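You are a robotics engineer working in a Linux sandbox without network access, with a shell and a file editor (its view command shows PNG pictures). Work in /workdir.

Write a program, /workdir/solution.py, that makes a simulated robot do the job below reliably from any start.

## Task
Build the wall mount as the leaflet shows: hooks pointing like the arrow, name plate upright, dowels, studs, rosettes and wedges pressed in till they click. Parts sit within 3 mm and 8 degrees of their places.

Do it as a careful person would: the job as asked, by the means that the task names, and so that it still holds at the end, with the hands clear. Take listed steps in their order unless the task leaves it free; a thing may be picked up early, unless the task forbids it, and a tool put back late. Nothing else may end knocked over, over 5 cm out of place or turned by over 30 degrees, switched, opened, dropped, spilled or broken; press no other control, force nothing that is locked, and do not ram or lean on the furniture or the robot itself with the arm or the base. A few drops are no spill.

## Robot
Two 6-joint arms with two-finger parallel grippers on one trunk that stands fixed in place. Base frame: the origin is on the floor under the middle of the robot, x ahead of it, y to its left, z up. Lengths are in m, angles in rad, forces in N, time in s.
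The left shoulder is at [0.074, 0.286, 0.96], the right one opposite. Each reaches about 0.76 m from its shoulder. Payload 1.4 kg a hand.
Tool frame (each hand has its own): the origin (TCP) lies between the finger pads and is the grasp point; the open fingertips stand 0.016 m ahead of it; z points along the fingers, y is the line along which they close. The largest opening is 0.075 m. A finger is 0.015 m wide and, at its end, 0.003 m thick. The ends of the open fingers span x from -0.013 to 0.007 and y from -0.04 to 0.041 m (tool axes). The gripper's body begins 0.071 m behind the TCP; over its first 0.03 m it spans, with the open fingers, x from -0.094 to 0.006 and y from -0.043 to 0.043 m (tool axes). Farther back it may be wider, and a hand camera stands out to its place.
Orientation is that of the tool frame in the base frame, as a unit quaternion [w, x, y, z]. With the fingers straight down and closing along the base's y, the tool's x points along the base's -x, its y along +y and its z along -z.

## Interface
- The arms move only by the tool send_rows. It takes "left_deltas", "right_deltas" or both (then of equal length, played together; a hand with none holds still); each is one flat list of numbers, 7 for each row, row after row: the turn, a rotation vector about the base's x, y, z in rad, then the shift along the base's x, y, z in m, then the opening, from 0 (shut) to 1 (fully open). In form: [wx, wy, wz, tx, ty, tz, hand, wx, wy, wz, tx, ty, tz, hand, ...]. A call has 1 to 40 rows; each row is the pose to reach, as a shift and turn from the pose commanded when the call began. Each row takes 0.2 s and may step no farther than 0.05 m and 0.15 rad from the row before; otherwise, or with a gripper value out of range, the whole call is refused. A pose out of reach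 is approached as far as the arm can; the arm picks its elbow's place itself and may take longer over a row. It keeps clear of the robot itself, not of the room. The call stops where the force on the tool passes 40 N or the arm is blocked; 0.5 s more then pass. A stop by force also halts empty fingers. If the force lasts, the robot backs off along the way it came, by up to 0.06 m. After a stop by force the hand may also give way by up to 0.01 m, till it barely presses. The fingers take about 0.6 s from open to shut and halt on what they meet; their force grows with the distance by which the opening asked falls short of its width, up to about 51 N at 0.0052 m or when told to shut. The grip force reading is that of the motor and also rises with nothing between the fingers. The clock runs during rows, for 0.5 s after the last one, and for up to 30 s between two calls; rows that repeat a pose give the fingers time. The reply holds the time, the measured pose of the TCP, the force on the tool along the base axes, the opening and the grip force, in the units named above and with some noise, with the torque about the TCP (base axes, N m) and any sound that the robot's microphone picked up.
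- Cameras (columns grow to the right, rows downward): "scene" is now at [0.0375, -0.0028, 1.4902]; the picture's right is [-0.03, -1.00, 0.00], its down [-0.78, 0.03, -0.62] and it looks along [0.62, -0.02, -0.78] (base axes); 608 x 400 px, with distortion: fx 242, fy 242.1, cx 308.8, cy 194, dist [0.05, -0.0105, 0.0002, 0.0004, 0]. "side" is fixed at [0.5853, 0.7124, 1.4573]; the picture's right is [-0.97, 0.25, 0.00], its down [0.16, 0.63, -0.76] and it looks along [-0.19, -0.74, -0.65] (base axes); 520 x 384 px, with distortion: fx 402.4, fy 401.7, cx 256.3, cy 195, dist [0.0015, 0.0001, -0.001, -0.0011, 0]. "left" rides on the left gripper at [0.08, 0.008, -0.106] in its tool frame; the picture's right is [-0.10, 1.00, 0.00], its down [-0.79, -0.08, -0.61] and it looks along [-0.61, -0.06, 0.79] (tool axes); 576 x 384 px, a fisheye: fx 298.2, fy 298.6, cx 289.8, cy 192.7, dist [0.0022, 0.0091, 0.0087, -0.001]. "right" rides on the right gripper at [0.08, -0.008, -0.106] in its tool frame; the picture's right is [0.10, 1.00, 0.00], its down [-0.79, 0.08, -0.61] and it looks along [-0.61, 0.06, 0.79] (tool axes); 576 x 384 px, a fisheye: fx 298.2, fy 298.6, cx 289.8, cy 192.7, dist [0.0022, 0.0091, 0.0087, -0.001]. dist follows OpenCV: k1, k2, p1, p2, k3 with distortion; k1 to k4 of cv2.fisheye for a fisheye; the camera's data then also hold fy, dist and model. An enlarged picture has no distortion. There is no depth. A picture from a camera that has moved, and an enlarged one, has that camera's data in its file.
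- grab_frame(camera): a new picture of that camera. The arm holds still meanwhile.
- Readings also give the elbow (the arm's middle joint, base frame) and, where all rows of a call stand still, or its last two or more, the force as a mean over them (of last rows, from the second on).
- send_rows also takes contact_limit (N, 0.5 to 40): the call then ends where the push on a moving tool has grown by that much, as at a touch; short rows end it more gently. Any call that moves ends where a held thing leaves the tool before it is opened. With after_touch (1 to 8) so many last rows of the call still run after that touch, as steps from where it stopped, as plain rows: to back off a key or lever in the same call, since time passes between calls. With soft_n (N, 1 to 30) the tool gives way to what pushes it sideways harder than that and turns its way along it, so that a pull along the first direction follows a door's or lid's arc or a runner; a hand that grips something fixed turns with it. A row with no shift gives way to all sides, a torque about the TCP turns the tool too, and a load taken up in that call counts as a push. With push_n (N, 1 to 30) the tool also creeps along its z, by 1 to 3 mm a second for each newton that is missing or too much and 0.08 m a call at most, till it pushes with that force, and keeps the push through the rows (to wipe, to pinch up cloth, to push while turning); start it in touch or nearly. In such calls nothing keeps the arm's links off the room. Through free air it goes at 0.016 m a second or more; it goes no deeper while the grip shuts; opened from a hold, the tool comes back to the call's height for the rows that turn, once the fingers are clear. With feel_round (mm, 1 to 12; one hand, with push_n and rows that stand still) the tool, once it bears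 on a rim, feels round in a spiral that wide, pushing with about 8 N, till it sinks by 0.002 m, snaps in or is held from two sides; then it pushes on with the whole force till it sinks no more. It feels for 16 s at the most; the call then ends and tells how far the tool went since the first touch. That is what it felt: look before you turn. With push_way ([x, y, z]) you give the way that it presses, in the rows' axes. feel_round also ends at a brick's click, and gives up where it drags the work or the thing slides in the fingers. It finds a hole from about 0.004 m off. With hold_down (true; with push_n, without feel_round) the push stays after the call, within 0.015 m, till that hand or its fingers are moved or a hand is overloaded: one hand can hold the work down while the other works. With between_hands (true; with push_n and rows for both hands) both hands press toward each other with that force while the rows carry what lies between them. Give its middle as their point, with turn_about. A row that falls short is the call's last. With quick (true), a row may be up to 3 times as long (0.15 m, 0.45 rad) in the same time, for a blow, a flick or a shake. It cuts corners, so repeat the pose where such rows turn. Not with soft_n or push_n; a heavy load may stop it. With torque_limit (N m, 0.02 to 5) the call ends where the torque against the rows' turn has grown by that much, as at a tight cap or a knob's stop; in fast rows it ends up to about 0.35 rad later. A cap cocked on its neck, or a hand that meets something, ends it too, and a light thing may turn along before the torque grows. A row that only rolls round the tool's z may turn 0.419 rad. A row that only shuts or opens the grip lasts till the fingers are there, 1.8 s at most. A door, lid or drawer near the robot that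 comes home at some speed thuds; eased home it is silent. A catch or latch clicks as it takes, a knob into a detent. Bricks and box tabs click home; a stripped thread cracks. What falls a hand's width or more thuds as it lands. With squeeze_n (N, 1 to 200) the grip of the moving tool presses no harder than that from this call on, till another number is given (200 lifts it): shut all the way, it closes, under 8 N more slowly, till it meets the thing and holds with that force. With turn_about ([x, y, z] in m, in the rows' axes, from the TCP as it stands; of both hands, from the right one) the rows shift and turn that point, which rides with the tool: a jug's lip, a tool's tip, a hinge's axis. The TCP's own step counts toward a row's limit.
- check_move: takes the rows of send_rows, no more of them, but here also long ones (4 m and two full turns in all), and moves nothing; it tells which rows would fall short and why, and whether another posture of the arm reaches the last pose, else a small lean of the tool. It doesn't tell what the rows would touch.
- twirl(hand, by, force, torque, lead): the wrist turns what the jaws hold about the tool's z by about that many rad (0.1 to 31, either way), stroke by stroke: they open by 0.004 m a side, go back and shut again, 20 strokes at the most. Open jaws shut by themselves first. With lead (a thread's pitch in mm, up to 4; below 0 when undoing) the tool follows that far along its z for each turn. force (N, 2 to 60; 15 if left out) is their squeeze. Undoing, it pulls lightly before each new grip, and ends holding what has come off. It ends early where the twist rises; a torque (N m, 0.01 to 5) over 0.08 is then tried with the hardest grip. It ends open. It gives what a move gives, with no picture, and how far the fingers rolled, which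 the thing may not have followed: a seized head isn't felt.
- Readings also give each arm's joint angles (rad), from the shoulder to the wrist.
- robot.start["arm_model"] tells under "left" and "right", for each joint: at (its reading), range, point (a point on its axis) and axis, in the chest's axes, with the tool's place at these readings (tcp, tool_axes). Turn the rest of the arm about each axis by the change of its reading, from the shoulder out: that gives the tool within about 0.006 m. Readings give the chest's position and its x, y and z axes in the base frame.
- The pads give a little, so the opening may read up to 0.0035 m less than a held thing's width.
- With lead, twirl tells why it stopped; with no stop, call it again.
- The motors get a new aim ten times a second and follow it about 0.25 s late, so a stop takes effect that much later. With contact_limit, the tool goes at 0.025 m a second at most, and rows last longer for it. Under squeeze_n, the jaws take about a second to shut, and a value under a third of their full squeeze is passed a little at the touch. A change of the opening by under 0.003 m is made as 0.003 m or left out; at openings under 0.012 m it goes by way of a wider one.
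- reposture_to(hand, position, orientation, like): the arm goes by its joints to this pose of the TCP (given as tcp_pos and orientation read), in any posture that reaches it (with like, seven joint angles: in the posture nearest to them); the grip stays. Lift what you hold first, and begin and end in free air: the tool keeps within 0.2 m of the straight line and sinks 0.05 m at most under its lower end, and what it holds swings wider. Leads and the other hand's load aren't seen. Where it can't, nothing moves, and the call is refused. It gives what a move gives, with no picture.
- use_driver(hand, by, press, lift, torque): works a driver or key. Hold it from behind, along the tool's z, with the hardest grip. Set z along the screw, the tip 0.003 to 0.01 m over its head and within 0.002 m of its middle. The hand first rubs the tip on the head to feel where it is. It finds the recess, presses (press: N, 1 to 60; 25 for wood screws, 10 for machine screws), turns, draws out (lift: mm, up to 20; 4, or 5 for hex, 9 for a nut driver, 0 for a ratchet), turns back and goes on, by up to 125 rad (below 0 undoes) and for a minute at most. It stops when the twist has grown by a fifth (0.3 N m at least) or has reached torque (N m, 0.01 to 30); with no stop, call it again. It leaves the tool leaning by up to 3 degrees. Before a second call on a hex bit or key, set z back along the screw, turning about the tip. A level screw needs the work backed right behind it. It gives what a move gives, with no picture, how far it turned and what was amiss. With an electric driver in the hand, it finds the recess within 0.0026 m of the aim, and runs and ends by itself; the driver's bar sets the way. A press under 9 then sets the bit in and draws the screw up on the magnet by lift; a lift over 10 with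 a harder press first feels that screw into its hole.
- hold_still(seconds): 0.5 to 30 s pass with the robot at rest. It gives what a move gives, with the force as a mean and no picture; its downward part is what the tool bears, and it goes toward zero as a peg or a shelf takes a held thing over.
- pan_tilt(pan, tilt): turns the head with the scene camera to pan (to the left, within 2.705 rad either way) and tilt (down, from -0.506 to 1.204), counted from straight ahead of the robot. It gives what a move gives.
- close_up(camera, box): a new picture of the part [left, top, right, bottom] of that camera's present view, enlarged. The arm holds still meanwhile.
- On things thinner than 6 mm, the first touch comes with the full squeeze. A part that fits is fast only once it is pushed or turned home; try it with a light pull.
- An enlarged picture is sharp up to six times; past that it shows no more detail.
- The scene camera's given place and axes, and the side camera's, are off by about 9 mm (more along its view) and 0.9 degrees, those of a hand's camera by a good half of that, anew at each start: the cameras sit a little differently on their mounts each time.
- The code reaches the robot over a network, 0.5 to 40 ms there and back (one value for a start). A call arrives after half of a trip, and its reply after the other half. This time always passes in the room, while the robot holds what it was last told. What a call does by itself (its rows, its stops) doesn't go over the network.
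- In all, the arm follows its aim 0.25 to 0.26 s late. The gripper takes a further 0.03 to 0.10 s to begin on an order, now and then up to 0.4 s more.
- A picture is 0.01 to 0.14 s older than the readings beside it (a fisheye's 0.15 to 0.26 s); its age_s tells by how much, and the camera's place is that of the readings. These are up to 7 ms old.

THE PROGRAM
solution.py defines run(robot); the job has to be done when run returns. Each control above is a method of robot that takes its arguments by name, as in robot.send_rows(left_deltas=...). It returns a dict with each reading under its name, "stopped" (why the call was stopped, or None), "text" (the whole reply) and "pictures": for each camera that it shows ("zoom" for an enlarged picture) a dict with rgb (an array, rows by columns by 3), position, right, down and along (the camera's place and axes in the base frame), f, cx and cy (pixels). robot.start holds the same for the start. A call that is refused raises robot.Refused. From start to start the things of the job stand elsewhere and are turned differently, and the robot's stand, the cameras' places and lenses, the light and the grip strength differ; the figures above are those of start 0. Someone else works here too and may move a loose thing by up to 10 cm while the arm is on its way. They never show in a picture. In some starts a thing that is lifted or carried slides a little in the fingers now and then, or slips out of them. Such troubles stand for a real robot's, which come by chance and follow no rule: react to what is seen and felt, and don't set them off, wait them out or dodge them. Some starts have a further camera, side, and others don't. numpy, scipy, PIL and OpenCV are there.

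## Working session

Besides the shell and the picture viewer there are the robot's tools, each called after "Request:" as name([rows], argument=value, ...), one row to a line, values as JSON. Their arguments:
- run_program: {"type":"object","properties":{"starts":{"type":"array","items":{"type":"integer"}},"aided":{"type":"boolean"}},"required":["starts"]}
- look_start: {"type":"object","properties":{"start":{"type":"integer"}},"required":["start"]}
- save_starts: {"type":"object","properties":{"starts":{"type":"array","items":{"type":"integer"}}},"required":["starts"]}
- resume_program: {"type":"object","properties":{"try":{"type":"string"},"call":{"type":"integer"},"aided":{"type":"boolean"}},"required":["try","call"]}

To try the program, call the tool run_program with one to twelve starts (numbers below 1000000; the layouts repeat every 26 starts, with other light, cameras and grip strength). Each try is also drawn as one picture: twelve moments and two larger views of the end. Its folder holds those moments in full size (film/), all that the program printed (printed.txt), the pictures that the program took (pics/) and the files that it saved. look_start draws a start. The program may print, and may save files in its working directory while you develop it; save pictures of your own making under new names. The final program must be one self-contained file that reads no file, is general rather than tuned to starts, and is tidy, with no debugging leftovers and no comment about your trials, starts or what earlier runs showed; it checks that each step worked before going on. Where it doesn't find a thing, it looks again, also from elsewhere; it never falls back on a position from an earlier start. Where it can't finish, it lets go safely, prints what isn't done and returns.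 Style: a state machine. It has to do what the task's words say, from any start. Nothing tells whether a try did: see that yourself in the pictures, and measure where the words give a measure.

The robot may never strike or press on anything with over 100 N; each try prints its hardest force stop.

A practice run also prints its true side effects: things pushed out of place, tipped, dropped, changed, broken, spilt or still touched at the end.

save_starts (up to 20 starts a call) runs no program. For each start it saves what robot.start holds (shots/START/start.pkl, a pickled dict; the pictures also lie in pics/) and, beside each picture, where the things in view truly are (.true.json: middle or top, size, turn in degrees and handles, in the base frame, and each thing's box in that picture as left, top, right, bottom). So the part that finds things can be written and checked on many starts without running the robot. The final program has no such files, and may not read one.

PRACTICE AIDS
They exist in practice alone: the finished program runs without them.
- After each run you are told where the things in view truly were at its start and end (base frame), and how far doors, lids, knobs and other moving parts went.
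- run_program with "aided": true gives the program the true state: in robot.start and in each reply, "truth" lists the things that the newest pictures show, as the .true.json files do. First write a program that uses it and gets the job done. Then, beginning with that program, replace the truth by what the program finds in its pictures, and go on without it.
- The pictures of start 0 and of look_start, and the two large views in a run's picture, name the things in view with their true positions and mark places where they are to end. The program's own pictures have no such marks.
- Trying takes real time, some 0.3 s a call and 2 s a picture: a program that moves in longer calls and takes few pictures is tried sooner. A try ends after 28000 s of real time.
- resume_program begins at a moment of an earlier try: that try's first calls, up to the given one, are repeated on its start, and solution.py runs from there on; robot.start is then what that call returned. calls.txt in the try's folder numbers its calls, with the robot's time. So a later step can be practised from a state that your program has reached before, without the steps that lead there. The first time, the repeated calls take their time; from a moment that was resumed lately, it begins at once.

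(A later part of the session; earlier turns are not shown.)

View /workdir/v/a.png

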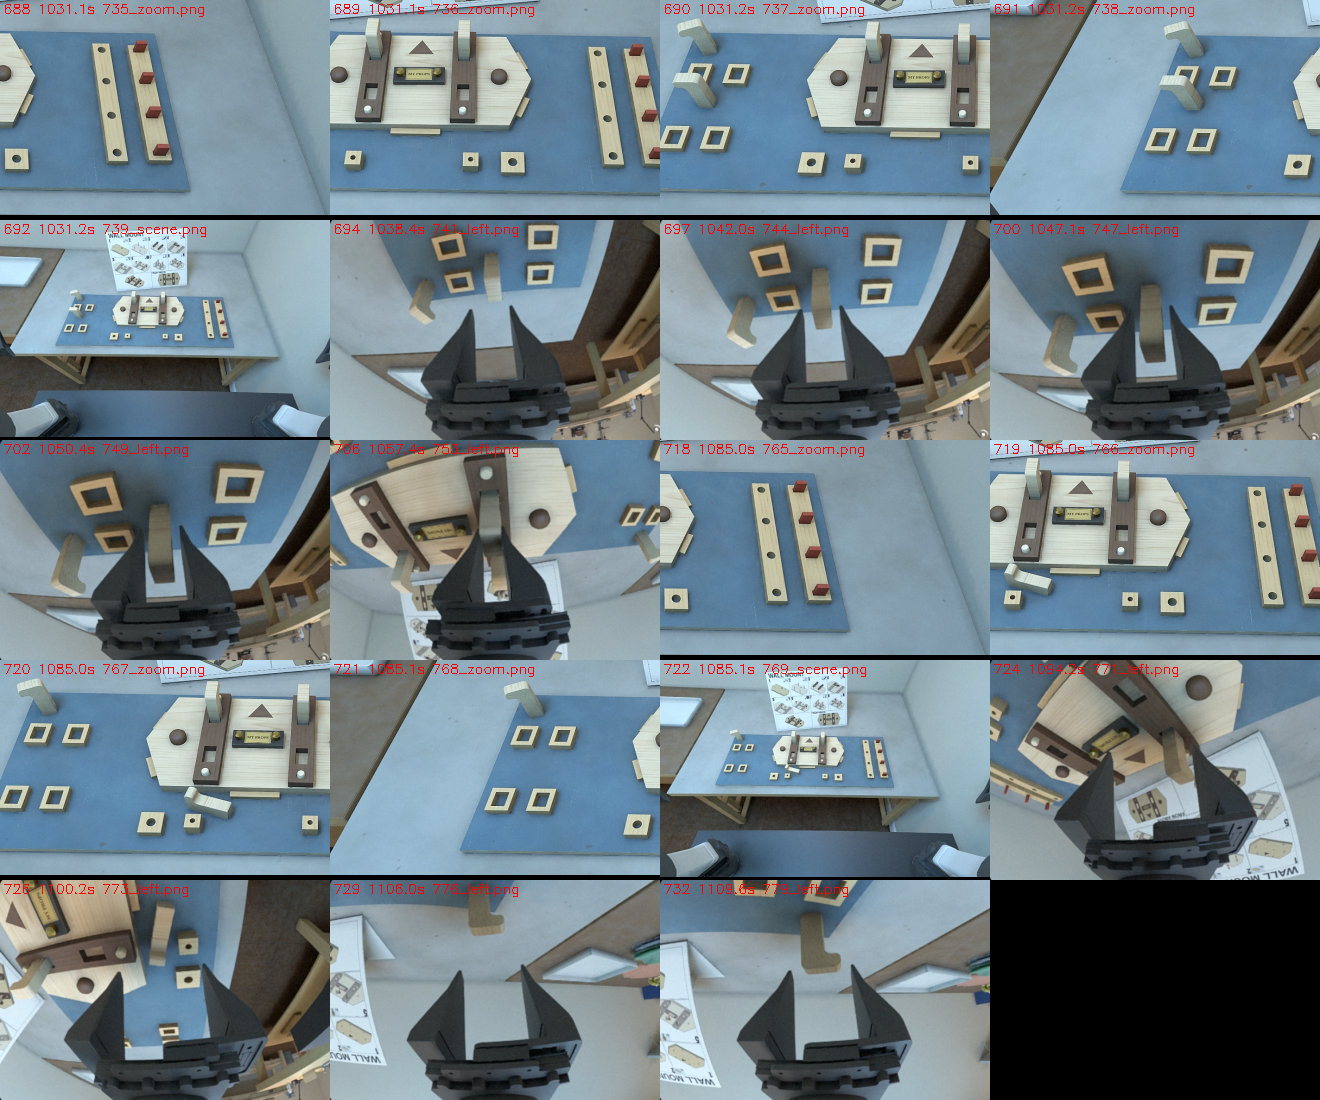

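View /workdir/runs/043_start1048/film/08_1085s.png

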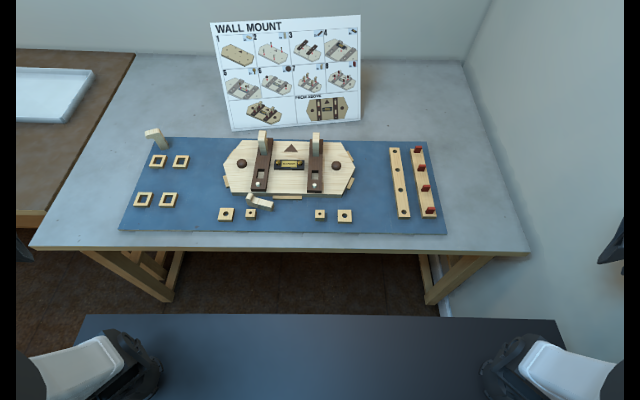

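Request:
run_program(starts=[1055,1057,1059,1061,1063])

```text
start 1055: the program ran to its end; ended at 1213 s after 781 calls; force stops 0; side effects: none; picture: runs/044_start1055/film.png
truly, at the start (base frame, m): walnut batten middle [0.468, 0.243, 0.758], turned -90.0 degrees; pine hook middle [0.606, 0.344, 0.786], turned -162.0 degrees; pine hook middle [0.394, 0.409, 0.786], turned 92.0 degrees; walnut batten middle [0.468, -0.247, 0.758], turned -90.0 degrees; pine hook middle [0.336, 0.213, 0.786], turned -118.0 degrees; pine hook middle [0.438, 0.339, 0.786], turned 16.0 degrees; name plate middle [0.332, 0.045, 0.755], turned -174.0 degrees; maple dowel middle [0.279, -0.233, 0.757], turned -40.0 degrees; maple dowel middle [0.337, -0.123, 0.768], turned 108.0 degrees; maple dowel middle [0.301, -0.408, 0.768], turned 38.0 degrees; maple dowel middle [0.595, -0.258, 0.768], turned 132.0 degrees; red wedge middle [0.343, -0.38, 0.769], turned -90.0 degrees; red wedge middle [0.413, -0.38, 0.769], turned -90.0 degrees; red wedge middle [0.483, -0.38, 0.769], turned -90.0 degrees; red wedge middle [0.553, -0.38, 0.769], turned -90.0 degrees; brass stud middle [0.299, 0.167, 0.766], turned -133.0 degrees
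truly, at the end (base frame, m): walnut batten middle [0.487, 0.073, 0.777], turned -90.0 degrees; pine hook middle [0.458, -0.077, 0.805], turned -90.0 degrees; pine hook middle [0.458, 0.073, 0.805], turned -90.0 degrees; walnut batten middle [0.487, -0.077, 0.777], turned -90.0 degrees; pine hook middle [0.54, 0.073, 0.805], turned -91.0 degrees; pine hook middle [0.54, -0.077, 0.805], turned -90.0 degrees; name plate middle [0.488, -0.002, 0.774], turned -90.0 degrees; maple dowel middle [0.408, -0.077, 0.774], turned -85.0 degrees; maple dowel middle [0.566, 0.073, 0.774], turned -160.0 degrees; maple dowel middle [0.566, -0.077, 0.774], turned -38.0 degrees; maple dowel middle [0.408, 0.073, 0.774], turned 176.0 degrees; red wedge middle [0.516, -0.077, 0.788], turned -90.0 degrees; red wedge middle [0.434, 0.073, 0.788], turned -90.0 degrees; red wedge middle [0.434, -0.077, 0.788], turned -90.0 degrees; red wedge middle [0.516, 0.073, 0.788], turned -91.0 degrees; brass stud middle [0.487, 0.029, 0.775], turned -133.0 degrees
The stud is not where it was taken to be.
Done.

start 1057: the program ran to its end; ended at 1377 s after 832 calls; force stops 0; side effects: none; picture: runs/044_start1057/film.png
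truly, at the start (base frame, m): walnut batten middle [0.468, 0.293, 0.758], turned -90.0 degrees; pine hook middle [0.321, 0.266, 0.786], turned 0.0 degrees; pine hook middle [0.459, 0.352, 0.786], turned -86.0 degrees; walnut batten middle [0.468, -0.197, 0.758], turned -90.0 degrees; pine hook middle [0.296, 0.172, 0.786], turned 180.0 degrees; pine hook middle [0.381, 0.518, 0.749], turned -177.0 degrees; name plate middle [0.33, 0.048, 0.755], turned -90.0 degrees; maple dowel middle [0.317, -0.146, 0.768], turned 133.0 degrees; maple dowel middle [0.329, -0.367, 0.768], turned 117.0 degrees; maple dowel middle [0.469, -0.37, 0.768], turned 35.0 degrees; maple dowel middle [0.606, -0.243, 0.768], turned -10.0 degrees; red wedge middle [0.343, -0.33, 0.769], turned -90.0 degrees; red wedge middle [0.413, -0.33, 0.769], turned -90.0 degrees; red wedge middle [0.483, -0.33, 0.769], turned -90.0 degrees; red wedge middle [0.553, -0.33, 0.769], turned -90.0 degrees; brass stud middle [0.28, 0.257, 0.755], turned 88.0 degrees
truly, at the end (base frame, m): walnut batten middle [0.489, 0.122, 0.777], turned 90.0 degrees; pine hook middle [0.541, -0.027, 0.805], turned -90.0 degrees; pine hook middle [0.459, 0.122, 0.805], turned -90.0 degrees; walnut batten middle [0.488, -0.027, 0.777], turned -90.0 degrees; pine hook middle [0.542, 0.122, 0.805], turned -90.0 degrees; pine hook middle [0.459, -0.027, 0.805], turned -90.0 degrees; name plate middle [0.489, 0.047, 0.774], turned -90.0 degrees; maple dowel middle [0.568, 0.123, 0.775], turned -49.0 degrees; maple dowel middle [0.409, -0.027, 0.774], turned 58.0 degrees; maple dowel middle [0.567, -0.027, 0.774], turned 20.0 degrees; maple dowel middle [0.41, 0.123, 0.775], turned 37.0 degrees; red wedge middle [0.518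, 0.123, 0.788], turned 90.0 degrees; red wedge middle [0.435, -0.027, 0.788], turned -89.0 degrees; red wedge middle [0.436, 0.123, 0.788], turned -90.0 degrees; red wedge middle [0.517, -0.027, 0.788], turned -90.0 degrees; brass stud middle [0.489, 0.079, 0.775], turned -91.0 degrees
The dowel is not where it was taken to be.
The batten is not where it was taken to be.
approach: the batten has moved
align: the hook does not show in its place
Done.

start 1059: the program ran to its end; ended at 1317 s after 845 calls; force stops 0; side effects: none; picture: runs/044_start1059/film.png
truly, at the start (base frame, m): walnut batten middle [0.518, 0.243, 0.758], turned -90.0 degrees; pine hook middle [0.417, 0.416, 0.786], turned -94.0 degrees; pine hook middle [0.383, 0.203, 0.786], turned 19.0 degrees; walnut batten middle [0.518, -0.247, 0.758], turned -90.0 degrees; pine hook middle [0.606, 0.382, 0.786], turned -145.0 degrees; pine hook middle [0.39, 0.263, 0.786], turned 69.0 degrees; name plate middle [0.342, -0.014, 0.755], turned -96.0 degrees; maple dowel middle [0.402, -0.105, 0.768], turned 152.0 degrees; maple dowel middle [0.483, -0.344, 0.768], turned 104.0 degrees; maple dowel middle [0.385, -0.21, 0.768], turned 70.0 degrees; maple dowel middle [0.68, -0.302, 0.757], turned 133.0 degrees; red wedge middle [0.393, -0.38, 0.769], turned -90.0 degrees; red wedge middle [0.463, -0.38, 0.769], turned -90.0 degrees; red wedge middle [0.533, -0.38, 0.769], turned -90.0 degrees; red wedge middle [0.603, -0.38, 0.769], turned -90.0 degrees; brass stud middle [0.42, 0.129, 0.766], turned -100.0 degrees
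truly, at the end (base frame, m): walnut batten middle [0.538, 0.073, 0.777], turned -90.0 degrees; pine hook middle [0.509, 0.072, 0.805], turned -90.0 degrees; pine hook middle [0.59, -0.077, 0.805], turned -90.0 degrees; walnut batten middle [0.537, -0.077, 0.777], turned -90.0 degrees; pine hook middle [0.508, -0.077, 0.805], turned -90.0 degrees; pine hook middle [0.591, 0.073, 0.805], turned -90.0 degrees; name plate middle [0.537, -0.003, 0.774], turned -90.0 degrees; maple dowel middle [0.617, 0.072, 0.774], turned 105.0 degrees; maple dowel middle [0.617, -0.078, 0.774], turned 180.0 degrees; maple dowel middle [0.459, -0.077, 0.774], turned 71.0 degrees; maple dowel middle [0.459, 0.073, 0.774], turned 132.0 degrees; red wedge middle [0.485, 0.073, 0.788], turned -90.0 degrees; red wedge middle [0.484, -0.077, 0.788], turned -90.0 degrees; red wedge middle [0.567, 0.073, 0.788], turned -89.0 degrees; red wedge middle [0.566, -0.077, 0.788], turned -89.0 degrees; brass stud middle [0.538, 0.029, 0.775], turned 170.0 degrees
Done.

start 1061: the program ran to its end; ended at 1602 s after 1009 calls; force stops 0; side effects: none; picture: runs/044_start1061/film.png
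truly, at the start (base frame, m): walnut batten middle [0.568, 0.343, 0.758], turned -90.0 degrees; pine hook middle [0.424, 0.461, 0.786], turned -126.0 degrees; pine hook middle [0.421, 0.398, 0.786], turned 103.0 degrees; walnut batten middle [0.395, -0.307, 0.758], turned -7.0 degrees; pine hook middle [0.509, 0.469, 0.786], turned 101.0 degrees; pine hook middle [0.457, 0.571, 0.749], turned -145.0 degrees; name plate middle [0.43, 0.098, 0.755], turned -90.0 degrees; maple dowel middle [0.407, 0.022, 0.768], turned 54.0 degrees; maple dowel middle [0.593, -0.341, 0.746], turned 0.0 degrees; maple dowel middle [0.553, -0.173, 0.768], turned -21.0 degrees; maple dowel middle [0.734, -0.209, 0.757], turned 65.0 degrees; red wedge middle [0.443, -0.28, 0.769], turned -90.0 degrees; red wedge middle [0.513, -0.28, 0.769], turned -90.0 degrees; red wedge middle [0.583, -0.28, 0.769], turned -90.0 degrees; red wedge middle [0.653, -0.28, 0.769], turned -90.0 degrees; brass stud middle [0.526, 0.41, 0.766], turned -133.0 degrees
truly, at the end (base frame, m): walnut batten middle [0.589, 0.173, 0.777], turned -90.0 degrees; pine hook middle [0.642, 0.173, 0.805], turned -90.0 degrees; pine hook middle [0.642, 0.022, 0.805], turned -90.0 degrees; walnut batten middle [0.589, 0.022, 0.777], turned 90.0 degrees; pine hook middle [0.56, 0.174, 0.805], turned -90.0 degrees; pine hook middle [0.56, 0.022, 0.805], turned -90.0 degrees; name plate middle [0.588, 0.098, 0.774], turned -90.0 degrees; maple dowel middle [0.668, 0.173, 0.774], turned 40.0 degrees; maple dowel middle [0.51, 0.023, 0.774], turned 78.0 degrees; maple dowel middle [0.668, 0.023, 0.774], turned 2.0 degrees; maple dowel middle [0.51, 0.173, 0.774], turned 94.0 degrees; red wedge middle [0.536, 0.023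, 0.788], turned -90.0 degrees; red wedge middle [0.536, 0.173, 0.788], turned -90.0 degrees; red wedge middle [0.618, 0.173, 0.788], turned -90.0 degrees; red wedge middle [0.618, 0.023, 0.788], turned -90.0 degrees; brass stud middle [0.589, 0.129, 0.775], turned -179.0 degrees
No hand can take the dowel as it lies.
carry: the right hand did not get through: stopped in row 7 (right hand): the held thing left the tool; the commanded pose is now the measured one
The batten has left the fingers.
The hook is not where it was taken to be.
Done.

start 1063: the program ran to its end; ended at 1278 s after 800 calls; force stops 0; side effects: none; picture: runs/044_start1063/film.png
truly, at the start (base frame, m): walnut batten middle [0.518, 0.143, 0.758], turned -90.0 degrees; pine hook middle [0.358, 0.234, 0.786], turned 63.0 degrees; pine hook middle [0.643, 0.308, 0.786], turned 137.0 degrees; walnut batten middle [0.518, -0.347, 0.758], turned -90.0 degrees; pine hook middle [0.575, 0.304, 0.786], turned 121.0 degrees; pine hook middle [0.52, 0.204, 0.786], turned -44.0 degrees; name plate middle [0.38, -0.102, 0.755], turned -90.0 degrees; maple dowel middle [0.394, -0.314, 0.768], turned -127.0 degrees; maple dowel middle [0.653, -0.506, 0.768], turned -135.0 degrees; maple dowel middle [0.542, -0.45, 0.768], turned 72.0 degrees; maple dowel middle [0.669, -0.395, 0.757], turned -48.0 degrees; red wedge middle [0.393, -0.48, 0.769], turned -90.0 degrees; red wedge middle [0.463, -0.48, 0.769], turned -90.0 degrees; red wedge middle [0.533, -0.48, 0.769], turned -90.0 degrees; red wedge middle [0.603, -0.48, 0.769], turned -90.0 degrees; brass stud middle [0.343, -0.305, 0.766], turned 157.0 degrees
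truly, at the end (base frame, m): walnut batten middle [0.538, -0.027, 0.777], turned -90.0 degrees; pine hook middle [0.591, -0.177, 0.805], turned -91.0 degrees; pine hook middle [0.509, -0.176, 0.805], turned -90.0 degrees; walnut batten middle [0.538, -0.177, 0.777], turned -90.0 degrees; pine hook middle [0.509, -0.026, 0.805], turned -90.0 degrees; pine hook middle [0.591, -0.027, 0.805], turned -90.0 degrees; name plate middle [0.538, -0.102, 0.774], turned -90.0 degrees; maple dowel middle [0.617, -0.177, 0.774], turned -150.0 degrees; maple dowel middle [0.617, -0.027, 0.774], turned -104.0 degrees; maple dowel middle [0.459, -0.177, 0.774], turned 117.0 degrees; maple dowel middle [0.459, -0.027, 0.774], turned -79.0 degrees; red wedge middle [0.485, -0.027, 0.788], turned -90.0 degrees; red wedge middle [0.485, -0.177, 0.788], turned -90.0 degrees; red wedge middle [0.567, -0.177, 0.788], turned -91.0 degrees; red wedge middle [0.567, -0.027, 0.788], turned -90.0 degrees; brass stud middle [0.538, -0.071, 0.775], turned -38.0 degrees
Done.
```

```bash
cd /workdir && ./py exp/endviews.py 044 && cp v/a.png v/e044.png; md5sum solution.py exp/final_043.py runs/044_start1063/solution.py; grep -nE "open\(|pickle|truth|# dev" solution.py | head
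```

```text
044_start1055 tray 0.86 stud [-0.  -0.  -0.2] 0.55 | stud [ 0.   0.1 -0.2] 0.55 | rosette [-0.2  0.  -0.2] 0.97 | rosette [-0.3 -0.2 -0. ] 0.96
044_start1057 tray 0.83 stud [ 0.4 -0.4  0.8] 0.60 | stud [ 0.2 -0.2  0.7] 0.55 | rosette [ 0.5 -0.5  0.6] 0.97 | rosette [-0.  -0.4  0.5] 0.97
044_start1059 tray 0.87 stud [ 0.1 -0.2  0.1] 0.60 | stud [ 0.1 -0.1  0.1] 0.54 | rosette [ 0.  -0.2  0.3] 0.96 | rosette [-0.3 -0.3 -0.2] 0.96
044_start1061 tray 0.81 stud [ 0.3 -0.1  0.7] 0.55 | stud [0.1 0.2 0.9] 0.53 | rosette [ 0.2 -0.2  0.8] 0.95 | rosette [ 0.2 -0.1  0.7] 0.96
044_start1063 tray 0.87 stud [-0.1 -0.5  0.6] 0.43 | stud [0.2 0.1 0.3] 0.59 | rosette [-0.2  0.   0.1] 0.93 | rosette [0.1 0.1 0.6] 0.94
668d827919e23ddd1529055b209cc6b8  solution.py
668d827919e23ddd1529055b209cc6b8  exp/final_043.py
668d827919e23ddd1529055b209cc6b8  runs/044_start1063/solution.py
```

View /workdir/v/e044.png

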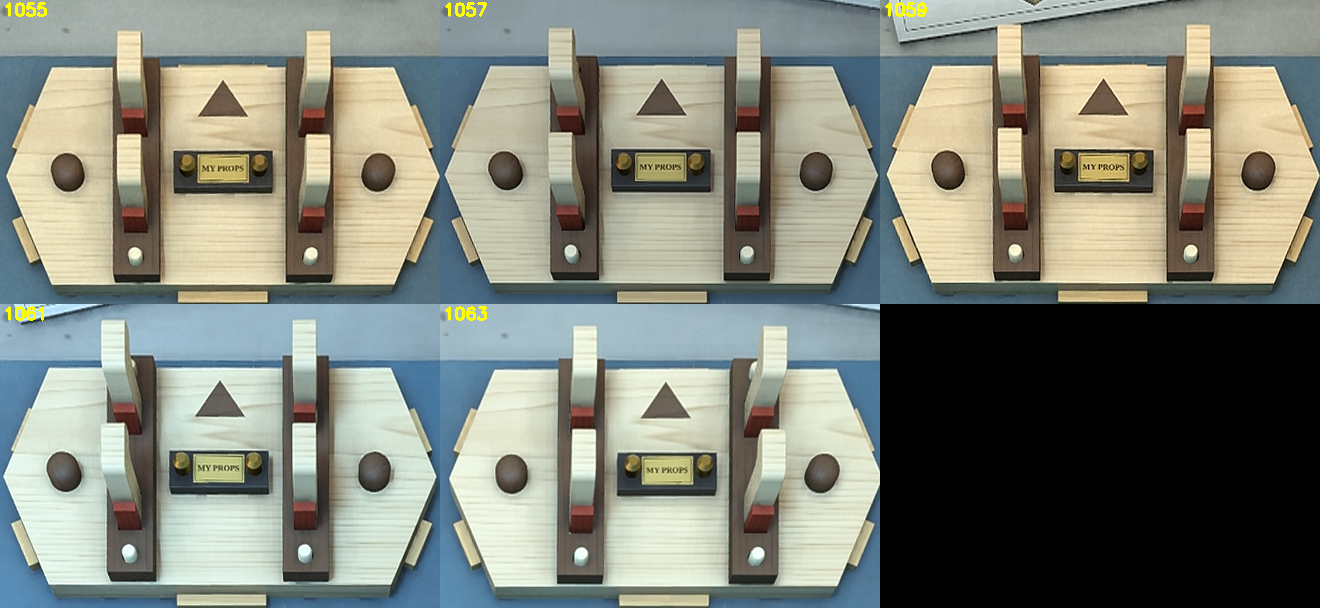

